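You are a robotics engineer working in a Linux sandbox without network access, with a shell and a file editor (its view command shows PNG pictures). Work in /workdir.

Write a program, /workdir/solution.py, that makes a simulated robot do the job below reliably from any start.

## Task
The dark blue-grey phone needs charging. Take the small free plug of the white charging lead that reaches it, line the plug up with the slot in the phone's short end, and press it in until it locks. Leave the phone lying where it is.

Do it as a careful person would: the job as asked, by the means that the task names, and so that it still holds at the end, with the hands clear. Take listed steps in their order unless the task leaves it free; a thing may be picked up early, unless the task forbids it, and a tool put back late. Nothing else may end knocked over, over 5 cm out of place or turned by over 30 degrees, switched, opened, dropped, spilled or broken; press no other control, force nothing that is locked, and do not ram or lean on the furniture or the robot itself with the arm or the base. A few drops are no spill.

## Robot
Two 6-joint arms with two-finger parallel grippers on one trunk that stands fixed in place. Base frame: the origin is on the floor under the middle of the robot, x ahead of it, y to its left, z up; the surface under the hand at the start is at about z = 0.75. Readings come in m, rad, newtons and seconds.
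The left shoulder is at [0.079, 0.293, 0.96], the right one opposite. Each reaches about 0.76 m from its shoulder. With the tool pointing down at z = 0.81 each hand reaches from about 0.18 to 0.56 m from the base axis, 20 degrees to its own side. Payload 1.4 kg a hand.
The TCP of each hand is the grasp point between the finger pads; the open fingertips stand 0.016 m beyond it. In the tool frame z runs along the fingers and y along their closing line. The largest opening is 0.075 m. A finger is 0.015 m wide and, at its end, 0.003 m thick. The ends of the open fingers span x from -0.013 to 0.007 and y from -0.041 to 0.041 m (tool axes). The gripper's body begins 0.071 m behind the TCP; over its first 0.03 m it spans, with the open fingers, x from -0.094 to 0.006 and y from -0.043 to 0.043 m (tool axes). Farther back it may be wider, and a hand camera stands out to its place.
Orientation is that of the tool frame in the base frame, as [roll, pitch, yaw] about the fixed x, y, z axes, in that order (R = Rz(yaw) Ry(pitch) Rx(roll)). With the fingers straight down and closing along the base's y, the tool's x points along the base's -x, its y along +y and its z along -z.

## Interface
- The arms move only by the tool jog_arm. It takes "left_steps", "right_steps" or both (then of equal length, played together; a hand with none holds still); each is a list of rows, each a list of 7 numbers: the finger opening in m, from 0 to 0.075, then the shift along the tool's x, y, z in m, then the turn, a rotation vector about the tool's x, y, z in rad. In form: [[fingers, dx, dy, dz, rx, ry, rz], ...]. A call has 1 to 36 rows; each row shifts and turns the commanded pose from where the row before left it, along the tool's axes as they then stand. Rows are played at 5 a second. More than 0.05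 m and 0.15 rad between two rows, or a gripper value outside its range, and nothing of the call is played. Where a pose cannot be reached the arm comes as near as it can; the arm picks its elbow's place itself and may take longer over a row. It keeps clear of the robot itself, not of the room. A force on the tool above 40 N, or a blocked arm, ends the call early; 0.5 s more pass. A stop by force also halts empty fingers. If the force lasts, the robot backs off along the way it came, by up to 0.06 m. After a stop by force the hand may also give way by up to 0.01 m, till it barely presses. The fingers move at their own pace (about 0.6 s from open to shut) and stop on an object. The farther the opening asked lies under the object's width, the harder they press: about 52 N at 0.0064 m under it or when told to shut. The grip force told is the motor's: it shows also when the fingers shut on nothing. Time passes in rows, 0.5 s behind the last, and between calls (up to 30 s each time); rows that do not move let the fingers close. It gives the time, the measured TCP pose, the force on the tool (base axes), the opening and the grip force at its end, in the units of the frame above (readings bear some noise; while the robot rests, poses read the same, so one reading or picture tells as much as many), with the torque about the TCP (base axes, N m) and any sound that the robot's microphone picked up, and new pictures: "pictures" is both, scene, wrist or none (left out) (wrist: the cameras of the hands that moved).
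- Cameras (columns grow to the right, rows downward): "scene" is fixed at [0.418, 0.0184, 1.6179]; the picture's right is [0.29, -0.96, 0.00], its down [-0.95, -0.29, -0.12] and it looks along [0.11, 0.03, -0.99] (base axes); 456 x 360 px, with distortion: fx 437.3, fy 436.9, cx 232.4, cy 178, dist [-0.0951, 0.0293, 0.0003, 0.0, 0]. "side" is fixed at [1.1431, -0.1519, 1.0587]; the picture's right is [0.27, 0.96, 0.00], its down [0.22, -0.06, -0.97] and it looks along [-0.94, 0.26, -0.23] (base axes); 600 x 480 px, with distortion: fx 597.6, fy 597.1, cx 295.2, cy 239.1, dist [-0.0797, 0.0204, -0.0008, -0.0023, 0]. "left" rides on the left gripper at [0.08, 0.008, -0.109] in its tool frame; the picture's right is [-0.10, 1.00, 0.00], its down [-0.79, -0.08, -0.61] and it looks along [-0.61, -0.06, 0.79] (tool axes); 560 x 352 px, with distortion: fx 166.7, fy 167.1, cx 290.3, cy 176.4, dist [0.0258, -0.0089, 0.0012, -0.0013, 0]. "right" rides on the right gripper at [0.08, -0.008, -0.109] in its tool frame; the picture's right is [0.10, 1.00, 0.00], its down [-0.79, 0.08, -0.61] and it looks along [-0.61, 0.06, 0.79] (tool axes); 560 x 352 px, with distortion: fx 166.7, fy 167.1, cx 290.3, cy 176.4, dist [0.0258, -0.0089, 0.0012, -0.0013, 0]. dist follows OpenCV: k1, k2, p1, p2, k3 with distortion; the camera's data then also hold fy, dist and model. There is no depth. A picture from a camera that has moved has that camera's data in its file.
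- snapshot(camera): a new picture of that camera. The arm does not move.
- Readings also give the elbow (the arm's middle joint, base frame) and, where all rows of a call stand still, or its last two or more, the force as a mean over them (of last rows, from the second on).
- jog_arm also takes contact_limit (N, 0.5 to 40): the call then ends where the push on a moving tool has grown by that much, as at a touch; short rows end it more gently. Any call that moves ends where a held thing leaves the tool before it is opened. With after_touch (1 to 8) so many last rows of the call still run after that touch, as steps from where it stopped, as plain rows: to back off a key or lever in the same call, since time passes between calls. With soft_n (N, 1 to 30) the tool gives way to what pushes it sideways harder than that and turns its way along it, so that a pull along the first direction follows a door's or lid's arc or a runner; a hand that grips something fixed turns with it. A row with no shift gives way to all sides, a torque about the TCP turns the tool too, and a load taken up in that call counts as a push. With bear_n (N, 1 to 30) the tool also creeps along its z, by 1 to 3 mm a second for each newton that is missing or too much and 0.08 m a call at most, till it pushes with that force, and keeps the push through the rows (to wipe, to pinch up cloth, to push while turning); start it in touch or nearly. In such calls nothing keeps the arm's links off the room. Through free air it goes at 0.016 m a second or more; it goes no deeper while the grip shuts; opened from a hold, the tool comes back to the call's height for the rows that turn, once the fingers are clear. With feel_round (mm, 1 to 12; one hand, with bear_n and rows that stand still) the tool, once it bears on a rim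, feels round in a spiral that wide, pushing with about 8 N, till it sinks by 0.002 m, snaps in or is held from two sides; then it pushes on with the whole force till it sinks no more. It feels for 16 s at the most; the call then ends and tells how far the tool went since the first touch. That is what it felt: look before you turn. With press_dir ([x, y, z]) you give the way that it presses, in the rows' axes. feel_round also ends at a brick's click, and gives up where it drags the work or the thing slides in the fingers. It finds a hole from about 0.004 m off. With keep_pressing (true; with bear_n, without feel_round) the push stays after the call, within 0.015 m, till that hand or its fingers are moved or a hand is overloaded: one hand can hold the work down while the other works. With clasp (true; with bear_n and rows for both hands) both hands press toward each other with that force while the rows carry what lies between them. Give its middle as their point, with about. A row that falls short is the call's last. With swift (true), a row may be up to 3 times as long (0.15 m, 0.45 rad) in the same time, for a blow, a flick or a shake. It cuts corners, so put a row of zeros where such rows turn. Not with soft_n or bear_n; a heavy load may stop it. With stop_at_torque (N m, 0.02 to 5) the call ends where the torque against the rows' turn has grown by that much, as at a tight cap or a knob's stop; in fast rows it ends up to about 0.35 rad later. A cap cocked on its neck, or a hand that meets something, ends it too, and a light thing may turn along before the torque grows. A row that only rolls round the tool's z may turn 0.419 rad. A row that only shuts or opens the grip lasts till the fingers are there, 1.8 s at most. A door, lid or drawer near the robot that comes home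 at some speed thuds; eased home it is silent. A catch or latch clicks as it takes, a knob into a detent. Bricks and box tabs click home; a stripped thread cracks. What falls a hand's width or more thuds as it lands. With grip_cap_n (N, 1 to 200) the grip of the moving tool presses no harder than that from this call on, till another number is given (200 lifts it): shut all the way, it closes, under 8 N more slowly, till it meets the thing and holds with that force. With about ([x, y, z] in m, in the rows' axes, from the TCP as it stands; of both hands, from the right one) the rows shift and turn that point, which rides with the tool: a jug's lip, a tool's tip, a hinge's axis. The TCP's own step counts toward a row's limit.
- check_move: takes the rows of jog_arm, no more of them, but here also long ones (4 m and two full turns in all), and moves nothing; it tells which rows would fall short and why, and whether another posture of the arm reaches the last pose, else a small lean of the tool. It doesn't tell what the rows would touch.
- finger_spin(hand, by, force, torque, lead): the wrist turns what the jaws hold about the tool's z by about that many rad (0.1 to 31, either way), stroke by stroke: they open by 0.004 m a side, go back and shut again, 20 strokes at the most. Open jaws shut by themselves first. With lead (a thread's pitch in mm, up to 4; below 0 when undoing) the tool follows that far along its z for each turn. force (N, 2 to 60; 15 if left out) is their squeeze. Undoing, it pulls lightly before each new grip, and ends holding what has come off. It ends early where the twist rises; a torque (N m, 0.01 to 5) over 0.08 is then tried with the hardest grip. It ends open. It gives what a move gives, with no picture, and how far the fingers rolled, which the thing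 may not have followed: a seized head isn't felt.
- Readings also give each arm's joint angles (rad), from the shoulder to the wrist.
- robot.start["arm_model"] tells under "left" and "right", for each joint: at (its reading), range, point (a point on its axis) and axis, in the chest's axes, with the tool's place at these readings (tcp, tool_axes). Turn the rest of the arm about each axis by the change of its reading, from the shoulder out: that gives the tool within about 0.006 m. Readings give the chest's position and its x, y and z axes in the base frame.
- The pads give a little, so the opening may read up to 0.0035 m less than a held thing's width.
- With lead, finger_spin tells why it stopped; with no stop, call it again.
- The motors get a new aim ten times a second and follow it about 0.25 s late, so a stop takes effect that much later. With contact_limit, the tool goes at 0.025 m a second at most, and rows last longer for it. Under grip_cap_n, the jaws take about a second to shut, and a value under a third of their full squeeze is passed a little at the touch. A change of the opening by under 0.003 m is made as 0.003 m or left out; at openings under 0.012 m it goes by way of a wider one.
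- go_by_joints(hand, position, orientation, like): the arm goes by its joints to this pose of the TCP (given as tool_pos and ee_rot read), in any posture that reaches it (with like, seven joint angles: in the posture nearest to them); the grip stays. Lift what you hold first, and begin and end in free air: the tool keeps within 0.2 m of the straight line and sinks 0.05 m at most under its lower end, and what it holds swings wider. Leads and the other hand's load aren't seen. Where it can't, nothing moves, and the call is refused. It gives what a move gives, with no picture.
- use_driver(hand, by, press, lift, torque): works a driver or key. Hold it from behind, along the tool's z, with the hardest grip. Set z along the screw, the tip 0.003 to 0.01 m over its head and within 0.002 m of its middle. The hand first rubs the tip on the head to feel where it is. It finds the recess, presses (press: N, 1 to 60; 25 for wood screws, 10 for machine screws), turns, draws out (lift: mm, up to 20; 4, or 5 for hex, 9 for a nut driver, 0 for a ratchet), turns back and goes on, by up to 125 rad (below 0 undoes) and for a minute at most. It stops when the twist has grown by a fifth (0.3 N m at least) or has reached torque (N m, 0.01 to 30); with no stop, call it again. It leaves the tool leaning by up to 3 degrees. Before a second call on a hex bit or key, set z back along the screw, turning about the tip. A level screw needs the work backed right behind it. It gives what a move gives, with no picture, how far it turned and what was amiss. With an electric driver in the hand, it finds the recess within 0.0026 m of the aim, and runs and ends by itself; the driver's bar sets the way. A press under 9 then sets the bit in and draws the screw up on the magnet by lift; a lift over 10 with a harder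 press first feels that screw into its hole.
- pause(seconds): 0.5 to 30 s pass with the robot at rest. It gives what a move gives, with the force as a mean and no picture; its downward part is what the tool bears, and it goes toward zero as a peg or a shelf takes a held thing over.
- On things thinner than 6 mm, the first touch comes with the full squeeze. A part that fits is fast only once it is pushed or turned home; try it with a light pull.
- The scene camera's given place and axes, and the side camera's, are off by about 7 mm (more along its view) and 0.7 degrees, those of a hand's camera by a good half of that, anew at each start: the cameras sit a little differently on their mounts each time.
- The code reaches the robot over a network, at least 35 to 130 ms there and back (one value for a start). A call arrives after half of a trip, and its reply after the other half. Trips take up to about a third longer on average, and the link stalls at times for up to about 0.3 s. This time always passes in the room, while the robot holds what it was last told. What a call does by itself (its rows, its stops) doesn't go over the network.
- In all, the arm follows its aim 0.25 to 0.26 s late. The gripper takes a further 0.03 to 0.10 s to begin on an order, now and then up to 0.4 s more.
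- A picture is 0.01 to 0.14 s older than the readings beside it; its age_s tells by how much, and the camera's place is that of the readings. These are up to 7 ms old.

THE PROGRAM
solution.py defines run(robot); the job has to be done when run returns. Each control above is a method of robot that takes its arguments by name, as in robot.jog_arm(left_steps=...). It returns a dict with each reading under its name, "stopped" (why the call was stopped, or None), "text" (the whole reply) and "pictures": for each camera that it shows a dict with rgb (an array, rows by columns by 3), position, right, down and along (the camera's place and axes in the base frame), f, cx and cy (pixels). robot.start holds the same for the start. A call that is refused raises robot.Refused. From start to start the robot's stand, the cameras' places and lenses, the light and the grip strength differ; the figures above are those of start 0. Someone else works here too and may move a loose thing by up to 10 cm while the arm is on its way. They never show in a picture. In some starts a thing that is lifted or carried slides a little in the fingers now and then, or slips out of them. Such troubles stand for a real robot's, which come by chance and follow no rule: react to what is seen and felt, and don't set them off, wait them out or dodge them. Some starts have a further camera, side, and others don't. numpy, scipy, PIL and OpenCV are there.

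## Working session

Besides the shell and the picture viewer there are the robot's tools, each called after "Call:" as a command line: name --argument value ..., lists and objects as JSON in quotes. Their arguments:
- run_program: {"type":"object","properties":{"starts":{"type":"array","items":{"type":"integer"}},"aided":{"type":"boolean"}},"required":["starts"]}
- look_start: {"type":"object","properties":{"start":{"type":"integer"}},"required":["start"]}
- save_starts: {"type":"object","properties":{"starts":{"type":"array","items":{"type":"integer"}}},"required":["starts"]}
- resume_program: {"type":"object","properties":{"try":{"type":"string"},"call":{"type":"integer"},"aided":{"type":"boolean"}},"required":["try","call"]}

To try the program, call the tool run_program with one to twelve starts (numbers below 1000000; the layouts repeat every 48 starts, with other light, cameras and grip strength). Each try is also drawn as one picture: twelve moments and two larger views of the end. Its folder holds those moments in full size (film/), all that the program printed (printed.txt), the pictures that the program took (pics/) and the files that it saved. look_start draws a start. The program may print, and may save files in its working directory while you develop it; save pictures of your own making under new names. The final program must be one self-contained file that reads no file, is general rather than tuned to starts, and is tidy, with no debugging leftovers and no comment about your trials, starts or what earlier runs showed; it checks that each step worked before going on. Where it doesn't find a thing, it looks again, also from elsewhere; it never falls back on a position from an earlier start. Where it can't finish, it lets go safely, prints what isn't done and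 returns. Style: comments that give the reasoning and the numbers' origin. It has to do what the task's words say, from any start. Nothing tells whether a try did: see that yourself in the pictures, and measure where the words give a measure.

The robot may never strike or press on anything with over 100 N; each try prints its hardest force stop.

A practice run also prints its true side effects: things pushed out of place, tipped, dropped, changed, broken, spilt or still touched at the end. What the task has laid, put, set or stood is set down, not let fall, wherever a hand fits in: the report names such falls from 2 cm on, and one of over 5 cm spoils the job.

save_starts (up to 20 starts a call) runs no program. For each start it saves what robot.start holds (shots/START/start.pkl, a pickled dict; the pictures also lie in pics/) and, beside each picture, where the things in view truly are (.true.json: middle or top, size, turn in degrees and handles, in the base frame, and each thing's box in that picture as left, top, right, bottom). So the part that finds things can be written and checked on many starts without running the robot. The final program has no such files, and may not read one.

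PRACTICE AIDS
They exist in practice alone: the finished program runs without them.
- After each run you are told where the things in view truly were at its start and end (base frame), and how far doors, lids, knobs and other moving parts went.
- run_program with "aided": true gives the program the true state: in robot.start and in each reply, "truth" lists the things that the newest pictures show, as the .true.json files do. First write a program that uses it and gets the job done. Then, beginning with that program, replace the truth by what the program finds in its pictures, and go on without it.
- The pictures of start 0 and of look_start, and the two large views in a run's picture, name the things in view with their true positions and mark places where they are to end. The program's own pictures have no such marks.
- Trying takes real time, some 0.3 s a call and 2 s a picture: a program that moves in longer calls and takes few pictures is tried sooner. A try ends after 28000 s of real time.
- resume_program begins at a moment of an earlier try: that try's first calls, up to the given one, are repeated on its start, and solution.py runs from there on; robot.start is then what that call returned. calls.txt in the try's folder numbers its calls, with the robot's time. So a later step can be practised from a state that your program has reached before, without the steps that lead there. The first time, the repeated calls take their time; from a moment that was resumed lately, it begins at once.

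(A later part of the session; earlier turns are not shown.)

```bash
cd /workdir; wc -l src/*.py dev/*.py; ls runs | tail -20
```

```text
    76 src/10_head.py
   278 src/20_vision.py
   140 src/30_world.py
   219 src/40_arm.py
   344 src/50_job.py
     5 dev/cmdof.py
    19 dev/data.py
    74 dev/debug.py
    19 dev/e1.py
    19 dev/e10.py
    36 dev/e11.py
    27 dev/e12.py
    32 dev/e13.py
    36 dev/e14.py
    14 dev/e15.py
    15 dev/e16.py
    23 dev/e17.py
    35 dev/e18.py
    42 dev/e19.py
    34 dev/e2.py
    24 dev/e20.py
    17 dev/e21.py
    51 dev/e22.py
    22 dev/e3.py
    17 dev/e4.py
    20 dev/e5.py
    25 dev/e6.py
    20 dev/e7.py
    24 dev/e8.py
    19 dev/e9.py
    13 dev/fake.py
    31 dev/fing.py
    20 dev/fing2.py
    17 dev/fric.py
    43 dev/kin.py
    51 dev/lib0.py
   142 dev/lib1.py
     9 dev/looks.py
     6 dev/lst.py
    15 dev/mont.py
    15 dev/plot.py
    16 dev/reach.py
    17 dev/reach2.py
    17 dev/sheet.py
     2 dev/st.py
    21 dev/stiff.py
    22 dev/stiff2.py
    18 dev/stops.py
    21 dev/sum.py
     8 dev/t1.py
    16 dev/t10.py
    22 dev/t2.py
    28 dev/t3.py
    21 dev/t4.py
    13 dev/t5.py
    10 dev/t6.py
    14 dev/t7.py
    19 dev/t8.py
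    28 dev/t9.py
   103 dev/v1.py
    29 dev/viz.py
  2533 total
027_start5
027_start6
027_start7
027_start8
028_start4
029_start0
029_start1
029_start2
029_start3
029_start5
029_start6
029_start7
029_start8
030_start2
031_start0
031_start1
031_start3
031_start6
031_start7
031_start8
```

```bash
cd /workdir; cat src/10_head.py src/20_vision.py
```

```text
"""Plug the white charging lead into the phone.

The plug is picked up by its body, handed over by way of the table if only the
other arm can reach it, and brought to the phone's slot. One hand holds the
phone by its sides while the other feels the tip into the slot and presses it
home. The arms' readings are off by far more than the slot allows, so each hand
finds its true place from the phone's outline in its own camera.

Units are m, rad, N and s, except that angles of set poses are in degrees.
"""
import cv2
import numpy as np
from numpy.linalg import inv, norm
from scipy.spatial.transform import Rotation

TABLE = 0.75
UP = np.array([0.0, 0.0, 1.0])
HANDS = ("left", "right")

# Sizes as measured in the pictures. The phone's x axis runs from the slot to
# the camera end; the plug's x axis runs from the lead to the metal tip. Both
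# frames lie on the table, under the middle of the thing.
PHONE_LENGTH, PHONE_WIDTH, PHONE_HEIGHT = 0.1466, 0.072, 0.0085
SLOT = np.array([-0.073, 0.0, 0.0042])
PLUG_TIP = np.array([0.0165, 0.0, 0.0032])
PLUG_WIDTH = 0.012
METAL_LENGTH = 0.0065

# The corner of the fingertips that is lowest when the tool leans, in the tool
# frame. A hand's pose in this program is that of the tool, moved to this point.
FINGERTIP = np.array([0.005, 0.0, 0.016])
WIDE_OPEN = 0.075


# ---------------------------------------------------------------- geometry

def turn(vector):
    return cv2.Rodrigues(np.asarray(vector, float))[0]


def pose(position=(0, 0, 0), axes=np.eye(3)):
    matrix = np.eye(4)
    matrix[:3, :3], matrix[:3, 3] = axes, position
    return matrix


def nudge(change):
    """The pose for a shift and a rotation vector, given as six numbers."""
    return pose(change[:3], turn(change[3:]))


def difference(goal, now):
    """The shift and the rotation vector from one pose to another, in base axes."""
    rotation = Rotation.from_matrix(goal[:3, :3] @ now[:3, :3].T)
    return np.r_[goal[:3, 3] - now[:3, 3], rotation.as_rotvec()]


def moved(start, change):
    """The inverse of difference(): a pose shifted and turned in base axes."""
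    return pose(start[:3, 3] + change[:3], turn(change[3:]) @ start[:3, :3])


def carry(frame, points):
    return np.asarray(points) @ frame[:3, :3].T + frame[:3, 3]


def hand_pose(frame, place, lean, heading=0.0):
    """Fingertips at a place in a frame, pointing down and along its x axis.

    The lean from straight down puts the camera behind and below the fingers,
    where it sees the table ahead. The fingers close along the frame's y axis.
    """
    axes = Rotation.from_euler("yz", [-lean, heading], degrees=True).as_matrix()
    return frame @ pose(place, axes @ np.diag([-1.0, 1.0, -1.0]))


# ---------------------------------------------------------------- pictures

class View:
    """One picture with its lens, and a mask of where the fingers hide nothing."""

    def __init__(self, picture):
        self.lens = picture
        self.rgb = picture["rgb"].astype(np.float32) + 4
        self.pose = pose(picture["position"], np.array(
            [picture["right"], picture["down"], picture["along"]]).T)
        self.clear = np.zeros(self.rgb.shape[:2], np.float32)
        self.clear[3:-3, 3:-3] = 1

    def project(self, camera, points):
        """Pixels of points, for a camera pose given in the points' frame."""
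        seen = carry(inv(camera), points)
        depth = np.maximum(seen[..., 2], 0.005)
        # The lens polynomial folds back far outside the picture: cap its input.
        x, y = (np.clip(seen[..., k] / depth, -2.2, 2.2) for k in (0, 1))
        r = np.minimum(x * x + y * y, 4)
        lens = self.lens
        k1, k2, p1, p2, k3 = lens.get("dist", np.zeros(5))
        radial = 1 + k1 * r + k2 * r ** 2 + k3 * r ** 3
        column = x * radial + 2 * p1 * x * y + p2 * (r + 2 * x * x)
        row = y * radial + p1 * (r + 2 * y * y) + 2 * p2 * x * y
        return np.stack([lens["f"] * column + lens["cx"],
                         lens.get("fy", lens["f"]) * row + lens["cy"]], -1)

    def hide_gripper(self, mount, opening):
        hidden = np.zeros(self.clear.shape, np.uint8)
        finger = np.r_[[(0.006, 0.03, -0.076)], FINGER_EDGE, [(-0.045, 0, -0.046)]]
        for side in (1, -1):
            corners = self.project(mount, (finger + [0, opening / 2, 0]) * [1, side, 1])
            cv2.fillPoly(hidden, [corners.round().astype(np.int32)], 1)
        # Below the fingertips the picture shows the gripper and the far room.
        hidden[int(self.project(mount, np.zeros(3))[1]) + 50:] = 1
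        self.clear *= 1 - cv2.dilate(hidden, np.ones((7, 7), np.uint8))


def sample(image, pixels):
    flat = np.asarray(pixels, np.float32).reshape(-1, pixels.shape[-2], 2)
    values = cv2.remap(image, flat, None, cv2.INTER_LINEAR, borderMode=cv2.BORDER_REPLICATE)
    return values.reshape(*pixels.shape[:-1], -1)


def light_and_warmth(rgb):
    """Log brightness and log red over blue: their steps don't depend on the light."""
    log = np.log(rgb + 8)
    return np.dstack([log.mean(2), log[..., 0] - log[..., 2]])


def phone_corners():
    """Points on the phone's rounded corners, at the heights where its rim bends."""
    radius, points = 0.0105, []
    for inset, height in ((0.0006, 0.0002), (0, 0.0014), (0, 0.0065), (0.002, PHONE_HEIGHT)):
        for quarter, signs in enumerate(((1, 1), (-1, 1), (-1, -1), (1, -1))):
            centre = (np.array([PHONE_LENGTH, PHONE_WIDTH]) / 2 - radius) * signs
            for angle in np.radians(np.linspace(0, 90, 6) + 90 * quarter):
                rim = centre + (radius - inset) * np.array([np.cos(angle), np.sin(angle)])
                points.append([*rim, height])
    return np.array(points)


PHONE_CORNERS = phone_corners()
# One half of the plug's outline from above or behind: sleeve, body, metal tip.
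PLUG_EDGE = np.array([(-15, 2.9, 3.2), (-8.2, 3.1, 3.2), (-8, 5.8, 3.2), (9.6, 6, 3.8),
                      (10, 4.2, 5.2), (16.2, 4.1, 4), (16.5, 0, 4.4)]) / 1000
# The outline of one finger as its camera sees it, from the fingertip point,
# with y counted from the finger's pad.
FINGER_EDGE = np.array([(1, 7.2, -25.9), (1, 5.3, -15.3), (1, 3.4, -4.9), (1, 2.8, -1.8),
                        (1, 1.7, -0.7), (0.4, 0.2, -1), (-3.6, 0, -0.8), (-8.9, 0, -0.8),
                        (-11.8, 0, -2.9), (-16.5, 0, -8.4), (-23, 0, -15.8)]) / 1000

# What an edge looks like from inside to outside: brighter, darker, or any step.
DARK_THING, BRIGHT_THING, ANY_STEP = 1, -1, 0


def stations(view, camera, line, spacing):
    """Points every few pixels along a 3D line, with its normals in the picture."""
    pixels = view.project(camera, line)
    points, normals = [], []
    for start, end, step in zip(line[:-1], line[1:], np.diff(pixels, axis=0)):
        length = norm(step)
        count = int(np.clip(round(length / spacing), length > 0.8, 40))
        points += [start + (end - start) * (k + 0.5) / count for k in range(count)]
        normals += [(step[1] / length, -step[0] / length) for _ in range(count)]
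    return np.reshape(points, (-1, 3)), np.reshape(normals, (-1, 2))


def phone_outline(view, camera):
    pixels = view.project(camera, PHONE_CORNERS).astype(np.float32)
    hull = cv2.convexHull(pixels, returnPoints=False)[:, 0]
    points, normals = stations(view, camera, PHONE_CORNERS[np.r_[hull, hull[0]]], 3)
    # The glossy back can mirror the room at a flat angle; the sides are always dark.
    return points, normals, np.where(points[:, 2] < 0.005, DARK_THING, ANY_STEP)


def plug_outline(view, camera):
    line = np.r_[PLUG_EDGE, PLUG_EDGE[-2::-1] * [1, -1, 1]]
    points, normals = stations(view, camera, line, 1)
    return points, normals, np.full(len(points), BRIGHT_THING)


def plug_body_outline(view, camera):
    """The plug without its metal tip, which may be hidden in the slot."""
    points, normals, kind = plug_outline(view, camera)
    body = points[:, 0] < PLUG_TIP[0] - METAL_LENGTH
    return points[body], normals[body], kind[body]


def finger_outline(view, camera):
    edge = FINGER_EDGE + [0, WIDE_OPEN / 2, 0]
    halves = [stations(view, camera, line, 2) for line in (edge[::-1], edge * [1, -1, 1])]
    points, normals = (np.vstack(part) for part in zip(*halves))
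    return points, normals, np.full(len(points), DARK_THING)


def edge_strength(light, warmth, kind):
    """How well outward steps in light and warmth suit an edge. The wood is warm."""
    return np.select([kind == DARK_THING, kind == BRIGHT_THING],
                     [light + warmth, -light], np.maximum(0.7 * np.abs(light) + 2 * warmth, 0))


def fit_outline(view, outline, camera_of, state, covariance, seed=0):
    """Correct a state so that a thing's outline falls on the picture's edges.

    camera_of(state) is the camera's pose in the thing's frame. Returns the new
    state, its covariance, and the share of the outline that lies on an edge.
    """
    # Only six directions of the state move the picture: work in those, scaled
    # so that the prior is a unit Gaussian.
    root = np.linalg.cholesky(covariance)
    effect = [difference(camera_of(state + 0.01 * way), camera_of(state)) for way in root.T]
    basis = root @ np.linalg.svd(effect)[0][:, :6]
    unit, guess = np.eye(6), np.zeros(6)

    def linearised():
        camera = camera_of(state + basis @ guess)
        points, normals, kind = outline(view, camera)
        pixels = view.project(camera, points)
        slopes = [(view.project(camera_of(state + basis @ (guess + 0.01 * way)), points)
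                   - pixels) / 0.01 for way in unit]
        return pixels, normals, kind, np.stack(slopes, -1)

    # Coarse: random trials on ever less blurred pictures, each round drawn
    # closer about the best of the round before.
    random = np.random.default_rng(seed)
    features, spread = light_and_warmth(view.rgb), 1.3 ** 2 * unit
    for blur, count in ((3, 4000), (2.2, 1500), (1.5, 1000)):
        pixels, normals, kind, slopes = linearised()
        if len(pixels) < 10:
            return state, covariance, 0.0
        down, right = np.gradient(cv2.GaussianBlur(features, (0, 0), blur), axis=(0, 1))
        steps = np.dstack([right, down]) * 2.5 * blur * view.clear[..., None]
        trials = random.multivariate_normal(np.zeros(6), spread, count)
        trials[0] = 0
        met = sample(steps, pixels + np.einsum("man,kn->kma", slopes, trials))
        outward = met[..., :2] * normals[:, :1] + met[..., 2:] * normals[:, 1:]
        score = np.tanh(edge_strength(outward[..., 0], outward[..., 1], kind) / 0.35).mean(1)
        guess = guess + trials[np.argmax(score - 0.004 * ((guess + trials) ** 2).sum(1))]
        spread = inv(unit + np.einsum("man,mak->nk", slopes, slopes)
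                     / len(pixels) / (0.8 * blur) ** 2)

    # Fine: find the edge along each normal to a fraction of a pixel, and solve
    # with weights that drop the parts hidden by the lead or by the other hand.
    pixel_noise = 0.7
    for reach in (4, 3, 2, 1.5, 1.5):
        pixels, normals, kind, slopes = linearised()
        along = np.arange(-reach - 1, reach + 1.01, 0.25)
        rays = pixels[:, None] + normals[:, None] * along[:, None]
        sideways = (normals[:, ::-1] * [1, -1])[:, None]
        profile = np.mean([sample(view.rgb, rays + k * sideways) for k in (-1, 0, 1)], 0)
        profile /= profile.mean(1, keepdims=True) + 8
        step, along = profile[:, 8:] - profile[:, :-8], along[4:-4]
        strength = edge_strength(step.mean(2), step[..., 0] - step[..., 2], kind[:, None])
        peak = strength.max(1)
        near_peak = np.abs(along - along[strength.argmax(1)][:, None]) < 1.1
        crest = np.maximum(strength - 0.7 * peak[:, None], 0) * near_peak
        offset = crest @ along / (crest.sum(1) + 1e-9)
        visible = sample(view.clear, pixels)[:, 0] > 0.9
        trust = np.clip((peak - 0.04) / 0.15, 0, 1) * visible
        design, change = np.einsum("ma,man->mn", normals, slopes), np.zeros(6)
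        for cutoff in reach * np.array([1.2, 1.05, 0.9, 0.75]):
            residual = offset - design @ change
            weight = trust * np.maximum(1 - (residual / cutoff) ** 2, 0) ** 2 / pixel_noise ** 2
            information = unit + design.T @ (design * weight[:, None])
            change = np.linalg.solve(information, design.T @ (weight * offset) - guess)
        guess = guess + change
    on_edge = (trust > 0.25) & (np.abs(residual) < 0.8)
    return (state + basis @ guess, covariance - basis @ (unit - inv(information)) @ basis.T,
            on_edge.sum() / max(visible.sum(), len(pixels) / 2))


def grid(xs, ys, height):
    return np.stack([*np.meshgrid(xs, ys, indexing="ij"), np.full((len(xs), len(ys)), height)], -1)


def search_table(view, camera, cell, prepare, pattern, headings):
    """The place (x, y, heading) where a pattern best matches the table from above.

    prepare(rgb) gives the layers to match; pattern(along, across, heading) gives
    one kernel for each. The area is all that the arms can reach, and more.
    """
    xs, ys = np.arange(0.27, 0.85, cell), np.arange(-0.40, 0.40, cell)
    pixels = view.project(camera, grid(xs, ys, TABLE + 0.005))
    in_view = sample(view.clear, pixels)[..., 0]
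    layers = [layer * in_view for layer in prepare(sample(view.rgb, pixels))]
    x, y = np.meshgrid(*2 * [np.arange(-45, 46) * cell], indexing="ij")
    best = (-np.inf, None)
    for heading in headings:
        cos, sin = np.cos(heading), np.sin(heading)
        kernels = pattern(x * cos + y * sin, y * cos - x * sin, heading)
        score = sum(cv2.filter2D(layer, -1, kernel.astype(np.float32))
                    for layer, kernel in zip(layers, kernels))
        # Leave out the border, where the pattern is cut off.
        rim = round(0.03 / cell)
        _, top, _, (j, i) = cv2.minMaxLoc(score[rim:-rim, rim:-rim])
        if top > best[0]:
            best = (top, np.array([xs[rim + i], ys[rim + j], heading]))
    return best


def find_phone(view, camera):
    """The rectangle of the phone's size that is darker and bluer than all round it."""
    def outward_steps(rgb):
        blend = cv2.GaussianBlur(light_and_warmth(rgb) @ np.float32([0.3, 1]), (0, 0), 1.5)
        steps = np.gradient(blend)
        # Capped, so that a whole faint outline beats a strong partial one.
        return steps / np.hypot(np.hypot(*steps), 0.02)

    def rim(along, across, heading):
        past_end, past_side = np.abs(along) - PHONE_LENGTH / 2, np.abs(across) - PHONE_WIDTH / 2
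        # Ends and sides count equally, so that two long edges alone don't win.
        ends = ((np.abs(past_end) < 0.002) & (past_side < -0.006)) * np.sign(along)
        sides = ((np.abs(past_side) < 0.002) & (past_end < -0.006)) * np.sign(across)
        ends, sides = ends / np.abs(ends).sum() / 2, sides / np.abs(sides).sum() / 2
        cos, sin = np.cos(heading), np.sin(heading)
        return ends * cos - sides * sin, ends * sin + sides * cos

    return search_table(view, camera, 0.002, outward_steps, rim, np.radians(np.arange(0, 180, 4)))


def camera_end_lead(view, camera):
    """How much more the phone's +x end shows the dark camera block than its -x end."""
    def block(sign):
        patch = grid(sign * np.arange(0.040, 0.068, 0.001), np.arange(-0.030, 0.031, 0.001), PHONE_HEIGHT)
        light = light_and_warmth(sample(view.rgb, view.project(camera, patch)))[..., 0]
        # The block covers about a quarter of the patch. Only dark counts: the
        # white lead may cross either end.
        return np.percentile(light, 55) - np.percentile(light, 8)
    return block(1) - block(-1)


def find_plug(view, camera):
    """The white blob of the plug's size with the lead on one end and none on the other."""
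    def whiteness(rgb):
        light = np.log(rgb.min(2) + 8)
        # Anything over 3 cm wide is ground, and so is all that is no brighter than the wood.
        ground = cv2.morphologyEx(cv2.GaussianBlur(light, (0, 0), 1.5), cv2.MORPH_OPEN,
                                  np.ones((31, 31), np.uint8))
        return [np.tanh(np.maximum(light - np.maximum(ground, np.median(light)), 0) / 0.7)]

    def shape(along, across, heading):
        def box(back, front, half_width):
            return (along > back) & (along < front) & (np.abs(across) < half_width)

        def mean(area):
            return area / area.sum()

        flanks = box(-0.007, 0.009, 0.0055) & ~box(-1, 1, 0.002)
        sleeve = box(-0.019, -0.009, 0.002)
        beside = box(-0.015, 0.016, 0.012) & ~box(-0.010, 0.018, 0.008) & ~box(-1, 0, 0.0055)
        ahead = box(0.019, 0.026, 0.008)
        return [0.8 * mean(flanks) + 0.2 * mean(sleeve) - 0.8 * mean(beside) - 0.4 * mean(ahead)]

    return search_table(view, camera, 0.001, whiteness, shape, np.radians(np.arange(0, 360, 10)))
```

```bash
cd /workdir; cat src/30_world.py src/40_arm.py
```

```text
# ---------------------------------------------------------------- what is where

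class World:
    """A Kalman estimate of the things' places and of the robot's own errors.

    Its state holds the error of each hand's reading (a shift in base axes and a
    turn in tool axes), the error of the scene camera's mount, the phone's x, y
    and heading, and the plug's x, y, heading and pitch.
    """

    PARTS = {"left": slice(0, 6), "right": slice(6, 12), "scene": slice(12, 18),
             "phone": slice(18, 21), "plug": slice(21, 25)}
    # The stated errors of the readings and of the scene camera; for the things,
    # the coarseness of the search.
    HAND_DOUBT = np.repeat([0.012, 0.05], 3)
    DOUBT = {"left": HAND_DOUBT, "right": HAND_DOUBT, "scene": np.repeat([0.007, 0.012], 3),
             "phone": np.array([0.003, 0.003, 0.04]), "plug": np.array([0.002, 0.002, 0.12, 0.04])}

    def __init__(self):
        self.state = np.zeros(25)
        self.covariance = np.diag(np.concatenate([self.DOUBT[part] for part in self.PARTS]) ** 2)
        self.plug_floor = TABLE
        self.mounts, self.last_look = {}, {}

    def doubt(self, part, spread):
        """Allow that a part of the state has changed by about this much."""
        where = self.PARTS[part]
        self.covariance[where, where] += np.diag(np.square(spread))

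    def restart(self, part, values):
        where = self.PARTS[part]
        self.state[where] = values
        self.covariance[where, :] = self.covariance[:, where] = 0
        self.doubt(part, self.DOUBT[part])

    def part(self, name, state=None):
        return (self.state if state is None else state)[self.PARTS[name]]

    def frame(self, thing, state=None):
        values = self.part(thing, state)
        floor, pitch = (self.plug_floor, values[3]) if thing == "plug" else (TABLE, 0.0)
        # The lead can tip the plug's nose up, about the rear edge of its body.
        place = [*values[:2], floor + 0.008 * abs(pitch)]
        return pose(place, turn(values[2] * UP) @ turn([0, -pitch, 0]))

    def level_frame(self, thing):
        """A thing's frame without its pitch, on the table."""
        x, y, heading = self.part(thing)[:3]
        return pose([x, y, TABLE], turn(heading * UP))

    def plug_depth(self):
        """How far the plug's tip is inside the slot; minus infinity unless it is lined up with it."""
        plug = inv(self.frame("phone")) @ self.frame("plug")
        depth, aside, _ = carry(plug, PLUG_TIP) - SLOT
        lined_up = abs(aside) < 0.006 and plug[0, 0] > np.cos(np.radians(20))
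        return depth if lined_up and depth < 2 * METAL_LENGTH else -np.inf

    def truly(self, hand, reading, state=None):
        error = self.part(hand, state)
        return pose(error[:3]) @ reading @ pose(axes=turn(error[3:]))

    def as_read(self, hand, true_pose):
        error = self.part(hand)
        return pose(-error[:3]) @ true_pose @ pose(axes=turn(-error[3:]))

    def match(self, view, thing, camera_of, least):
        """Take in one thing's outline, if enough of it fits."""
        if thing == "phone":
            outline = phone_outline
        else:
            outline = plug_body_outline if self.plug_depth() > -0.003 else plug_outline
        # The coarse search is random and can lock on a wrong edge: take the best of four.
        fits = [fit_outline(view, outline, lambda state: inv(self.frame(thing, state)) @ camera_of(state),
                            self.state, self.covariance, seed) for seed in range(4)]
        state, covariance, share = max(fits, key=lambda fit: fit[2])
        if share >= least:
            self.state, self.covariance = state, (covariance + covariance.T) / 2
        return share >= least

    def scene_camera(self, view, state=None):
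        return view.pose @ nudge(self.part("scene", state))

    def place_from_above(self, view, thing, values):
        """Start a thing's estimate where the scene camera's search found it."""
        self.restart(thing, values)
        # What that camera shows is off by the camera's own error: tie the two together.
        point = self.frame(thing)[:3, 3]
        seen = carry(inv(self.scene_camera(view)), point)
        tie = np.eye(len(self.state))
        for k in range(len(self.state))[self.PARTS["scene"]]:
            camera = self.scene_camera(view, self.state + 1e-4 * np.eye(len(tie))[k])
            ray = camera[:3, :3] @ seen
            shifted = camera[:3, 3] + ray * (point[2] - camera[2, 3]) / ray[2]
            tie[self.PARTS[thing], k][:2] = (shifted - point)[:2] / 1e-4
        self.covariance = tie @ self.covariance @ tie.T
        return self.match(view, thing, lambda state: self.scene_camera(view, state), 0.5)

    def survey_phone(self, view):
        """Find the phone anew in a scene picture."""
        # The whole outline scores about 0.9; parts of the robot reach 0.7.
        score, place = find_phone(view, self.scene_camera(view))
        if score < 0.72 or not self.place_from_above(view, "phone", place):
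            return False
        lead = camera_end_lead(view, inv(self.frame("phone")) @ self.scene_camera(view))
        if lead < 0:
            self.part("phone")[2] += np.pi
        return abs(lead) > 0.06

    def survey_plug(self, view):
        """Find the plug anew in a scene picture."""
        score, place = find_plug(view, self.scene_camera(view))
        on_phone = np.abs(carry(inv(self.frame("phone")), [*place[:2], TABLE])[:2])
        on_phone = np.all(on_phone < [PHONE_LENGTH / 2 - 0.003, PHONE_WIDTH / 2])
        self.plug_floor = TABLE + PHONE_HEIGHT * on_phone
        # The plug scores about 0.8; bends and crossings of the lead reach 0.55.
        return score > 0.6 and self.place_from_above(view, "plug", [*place, 0.03])

    def calibrate(self, hand, view, reading):
        """Find how a hand's camera really sits, from its wide open fingers."""
        stated = inv(reading) @ view.pose
        change, _, share = fit_outline(view, finger_outline, lambda x: stated @ nudge(x),
                                       np.zeros(6), np.diag(np.repeat([0.004, 0.006], 3) ** 2))
        if share > 0.7:
            self.mounts[hand] = stated @ nudge(change)
        return share > 0.7

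    def see(self, hand, view, reading, opening, things):
        """Take in a hand's picture. Returns those of the things that were where expected."""
        # The reading's error changes with the posture: by about a tenth of the way gone.
        step = difference(reading, self.last_look.get(hand, reading))
        way = norm(step[:3]) + 0.1 * norm(step[3:])
        self.doubt(hand, np.minimum(np.repeat([0.0005 + 0.04 * way, 0.002 + 0.12 * way], 3),
                                    0.7 * self.HAND_DOUBT))
        self.last_look[hand] = reading
        mount = self.mounts[hand]
        view.hide_gripper(mount, opening)
        return {thing for thing in things if self.match(
            view, thing, lambda state: self.truly(hand, reading, state) @ mount, 0.6)}


# ---------------------------------------------------------------- the arms

class Setback(Exception):
    """A step did not work; the job can be taken up again from a fresh look."""


class Arm:
    """One arm's kinematics, its newest reading, and what it was last told."""

    SHOULDER, ELBOW = 1, 2
    # N m per rad that the joints yield, and the rad by which friction holds each
    # back from its command; both measured by pressing on the table.
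    STIFFNESS = np.array([80.0, 80, 80, 10, 10, 10])
    STICTION = np.array([0.004, 0.013, 0.005, 0.005, 0.006, 0.004])
    # The arm is straight at an elbow angle of 0.25, where its IK turns ambiguous.
    LEAST_ELBOW = 0.34
    # In the IK, a radian counts as much as this many metres.
    WEIGHTS = np.repeat([1, 0.08], 3)

    def __init__(self, hand, start):
        self.hand = hand
        model = start["arm_model"][hand]
        axes = Rotation.from_matrix(np.transpose(start["chest axes"])).as_matrix()
        chest = pose(start["chest position"], axes)
        self.real_joints = norm(model["axis"], axis=1) > 0.5
        self.zero, self.limits, points, directions = (
            np.array(model[key], float)[self.real_joints] for key in ("at", "range", "point", "axis"))
        self.limits += [0.05, -0.05]
        self.limits[self.ELBOW, 0] = self.LEAST_ELBOW
        self.points = carry(chest, points)
        self.directions = directions @ axes.T / norm(directions, axis=1)[:, None]
        tool_axes = Rotation.from_matrix(np.transpose(model["tool_axes"])).as_matrix()
        self.zero_pose = chest @ pose(model["tcp"], tool_axes) @ pose(FINGERTIP)
        self.read(start)
        self.told, self.told_opening = self.joints, WIDE_OPEN

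    def read(self, reply):
        axes = Rotation.from_euler("xyz", reply[self.hand + "_ee_rot"]).as_matrix()
        self.reading = pose(reply[self.hand + "_tool_pos"], axes) @ pose(FINGERTIP)
        self.opening = reply[self.hand + "_width"]
        # The pose is read more finely than the joints, so solve them from it.
        coarse = np.array(reply[self.hand + "_joint angles"])[self.real_joints]
        self.joints = self.inverse(self.reading, coarse, (coarse - 0.03, coarse + 0.03))

    def forward(self, joints):
        """The hand's pose at these joint angles, and its Jacobian."""
        link, points, directions = np.eye(4), [], []
        for point, direction, angle in zip(self.points, self.directions, joints - self.zero):
            points.append(carry(link, point))
            directions.append(link[:3, :3] @ direction)
            rotation = turn(direction * angle)
            link = link @ pose(point - rotation @ point, rotation)
        hand = link @ self.zero_pose
        return hand, np.c_[np.cross(directions, hand[:3, 3] - points), directions].T

    def inverse(self, goal, joints, bounds=None):
        """The joint angles within bounds that come nearest to a pose."""
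        low, high = self.limits.T if bounds is None else bounds
        for _ in range(50):
            joints = np.clip(joints, low, high)
            hand, jacobian = self.forward(joints)
            miss, jacobian = difference(goal, hand) * self.WEIGHTS, jacobian * self.WEIGHTS[:, None]
            for _ in range(2):
                step = np.linalg.solve(jacobian.T @ jacobian + 1e-5 * np.eye(6), jacobian.T @ miss)
                stuck = ((joints <= low) & (step < 0)) | ((joints >= high) & (step > 0))
                if not stuck.any():
                    break
                jacobian[:, stuck] = 0
            joints = joints + step / max(1, np.abs(step).max() / 0.2)
            if np.abs(step).max() < 2e-5:
                break
        return np.clip(joints, low, high)

    def shortfall(self, goal):
        """By how much the arm would miss a pose, were it 2 cm farther from the shoulder."""
        outward = (goal[:3, 3] - self.points[0]) * [1, 1, 0]
        goal = pose(0.02 * outward / norm(outward)) @ goal
        elbow_up = np.array([0, 0.9, 1.4, 0.6, 1.3, 0])
        return norm(difference(goal, self.forward(self.inverse(goal, elbow_up))[0]) * self.WEIGHTS)

    def yielding(self, joints, force, at=None):
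        """How far the command must lead the joints to press with a force at a point.

        Commanding a pose beyond the obstacle would bend the soft wrist; leading
        each joint by its own share leaves the hand's direction as it is.
        """
        hand, jacobian = self.forward(joints)
        moment = np.zeros(3) if at is None else np.cross(at - hand[:3, 3], force)
        return jacobian.T @ np.r_[force, moment] / self.STIFFNESS

    def overcoming(self, step):
        """How far the command must lead the joints for them to make this step against friction."""
        lead = np.clip(self.told - self.joints, -self.STICTION - 0.012, self.STICTION + 0.012)
        way = np.sign(step)
        return np.where(np.abs(step) > 0.003, way * np.maximum(way * lead, self.STICTION), lead)

    def rows_to(self, joints, count):
        """Rows for jog_arm that take the command evenly to these joint angles."""
        joints = np.clip(joints, *self.limits.T)
        tools = [self.forward(between)[0] @ pose(-FINGERTIP)
                 for between in np.linspace(self.told, joints, count + 1)]
        self.told = joints
        return [[self.told_opening, *difference(inv(before) @ after, np.eye(4)).tolist()]
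                for before, after in zip(tools, tools[1:])]

    def rows_needed(self, joints):
        step = difference(self.forward(joints)[0], self.forward(self.told)[0])
        # A row may go 0.05 m and 0.15 rad; the tool's path is curved, so leave room.
        return int(max(norm(step[:3]) / 0.042, norm(step[3:]) / 0.13)) + 1


class Body:
    """Moves both hands by their true poses, as the world estimate gives them."""

    ROW_TIME, MOST_ROWS = 0.2, 36

    def __init__(self, robot, world):
        self.robot, self.world = robot, world
        self.arms = {hand: Arm(hand, robot.start) for hand in HANDS}
        self.heard_snap = False

    def where(self, hand):
        return self.world.truly(hand, self.arms[hand].reading)

    def joints_for(self, hand, goal, bounds=None):
        arm = self.arms[hand]
        return arm.inverse(self.world.as_read(hand, goal), arm.joints, bounds)

    def play(self, paths):
        """Send lists of joint commands, one list for each hand. A stop is a setback."""
        # Near full stretch the elbow swings far for a small step and needs time to come to rest.
        if any(path[-1][Arm.ELBOW] < 0.9 for path in paths.values()):
            paths = {hand: [*path, *3 * [path[-1]]] for hand, path in paths.items()}
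        rows = {hand: [] for hand in paths}
        for targets in zip(*paths.values()):
            count = max(self.arms[hand].rows_needed(joints) for hand, joints in zip(paths, targets))
            for hand, joints in zip(paths, targets):
                rows[hand] += self.arms[hand].rows_to(joints, count)
        for first in range(0, max(map(len, rows.values())), self.MOST_ROWS):
            try:
                reply = self.robot.jog_arm(**{hand + "_steps": rows[hand][first:first + self.MOST_ROWS]
                                              for hand in rows})
            except self.robot.Refused as refusal:
                reply = dict(self.robot.pause(seconds=0.5), stopped=f"refused: {refusal}")
            for arm in self.arms.values():
                arm.read(reply)
            self.heard_snap |= "snap" in reply["text"]
            if reply["stopped"]:
                # After a stop the robot goes on from where it is, not from its command.
                for hand in rows:
                    self.arms[hand].told = self.arms[hand].joints
                raise Setback(reply["stopped"])

    def travel(self, goals, speed=0.15):
        """Take hands to their goals in straight lines."""
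        ways = {hand: difference(goal, self.where(hand)) for hand, goal in goals.items()}
        longest = max(max(norm(way[:3]), 0.25 * norm(way[3:])) for way in ways.values())
        shares = np.linspace(0, 1, int(longest / speed / self.ROW_TIME) + 2)[1:]
        paths = {hand: [] for hand in goals}
        for hand, way in ways.items():
            arm = self.arms[hand]
            start, joints = self.where(hand), arm.joints
            for share in shares:
                goal = self.world.as_read(hand, moved(start, share * way))
                before, joints = joints, arm.inverse(goal, joints)
                paths[hand].append(joints + arm.overcoming((joints - before) * len(shares)))
        self.play(paths)

    def settle(self, hand, goal, within, tries=6):
        """Work a hand onto a pose against the joints' friction.

        within is the allowed miss along the fingers' heading, across it, and in height.
        """
        arm = self.arms[hand]
        across = goal[:3, 1]
        axes = np.array([np.cross(across, UP), across, UP])
        for _ in range(tries):
            miss = difference(goal, self.where(hand))
            if np.all(np.abs(axes @ miss[:3]) < within) and norm(miss[3:]) < 0.02:
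                return
            step = self.joints_for(hand, goal) - arm.joints
            if abs(step[Arm.SHOULDER]) < 0.008:
                # The shoulder sticks and then jumps by some mm: leave small steps to the others.
                bounds = arm.limits.T.copy()
                bounds[:, Arm.SHOULDER] = arm.joints[Arm.SHOULDER]
                step = self.joints_for(hand, goal, bounds) - arm.joints
            # What a joint has not made good stays in its lead, so the misses add up till it moves.
            self.play({hand: [arm.joints + 0.8 * step + arm.overcoming(step)]})

    def touch_down(self, hand, goal):
        """Lower a hand from just above the table until it rests there."""
        arm = self.arms[hand]
        joints = self.joints_for(hand, pose(-0.002 * UP) @ goal)
        pressing = joints + arm.overcoming(joints - arm.joints) + arm.yielding(joints, -0.7 * UP)
        # About 1.5 cm/s: a faster touch on the hard table jolts the arm into a force stop.
        self.play({hand: np.linspace(arm.told, pressing, 8)[1:]})

    def relax(self, hand):
        """Stop pressing, and stay."""
        arm = self.arms[hand]
        self.play({hand: np.linspace(arm.told, arm.joints, 2 * arm.rows_needed(arm.joints))[1:]})

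    def set_fingers(self, hand, opening):
        arm = self.arms[hand]
        arm.told_opening = opening
        self.play({hand: [arm.told] * 4})
        return arm.opening

    def view(self, camera):
        return View(self.robot.snapshot(camera=camera)["pictures"][camera])

    def look(self, hand, *things):
        """Correct the estimate with a hand's picture. Returns the things that were found."""
        arm, view = self.arms[hand], self.view(hand)
        if hand not in self.world.mounts and not self.world.calibrate(hand, view, arm.reading):
            raise Setback(f"the {hand} camera does not make out its fingers")
        return self.world.see(hand, view, arm.reading, arm.opening, things)
```

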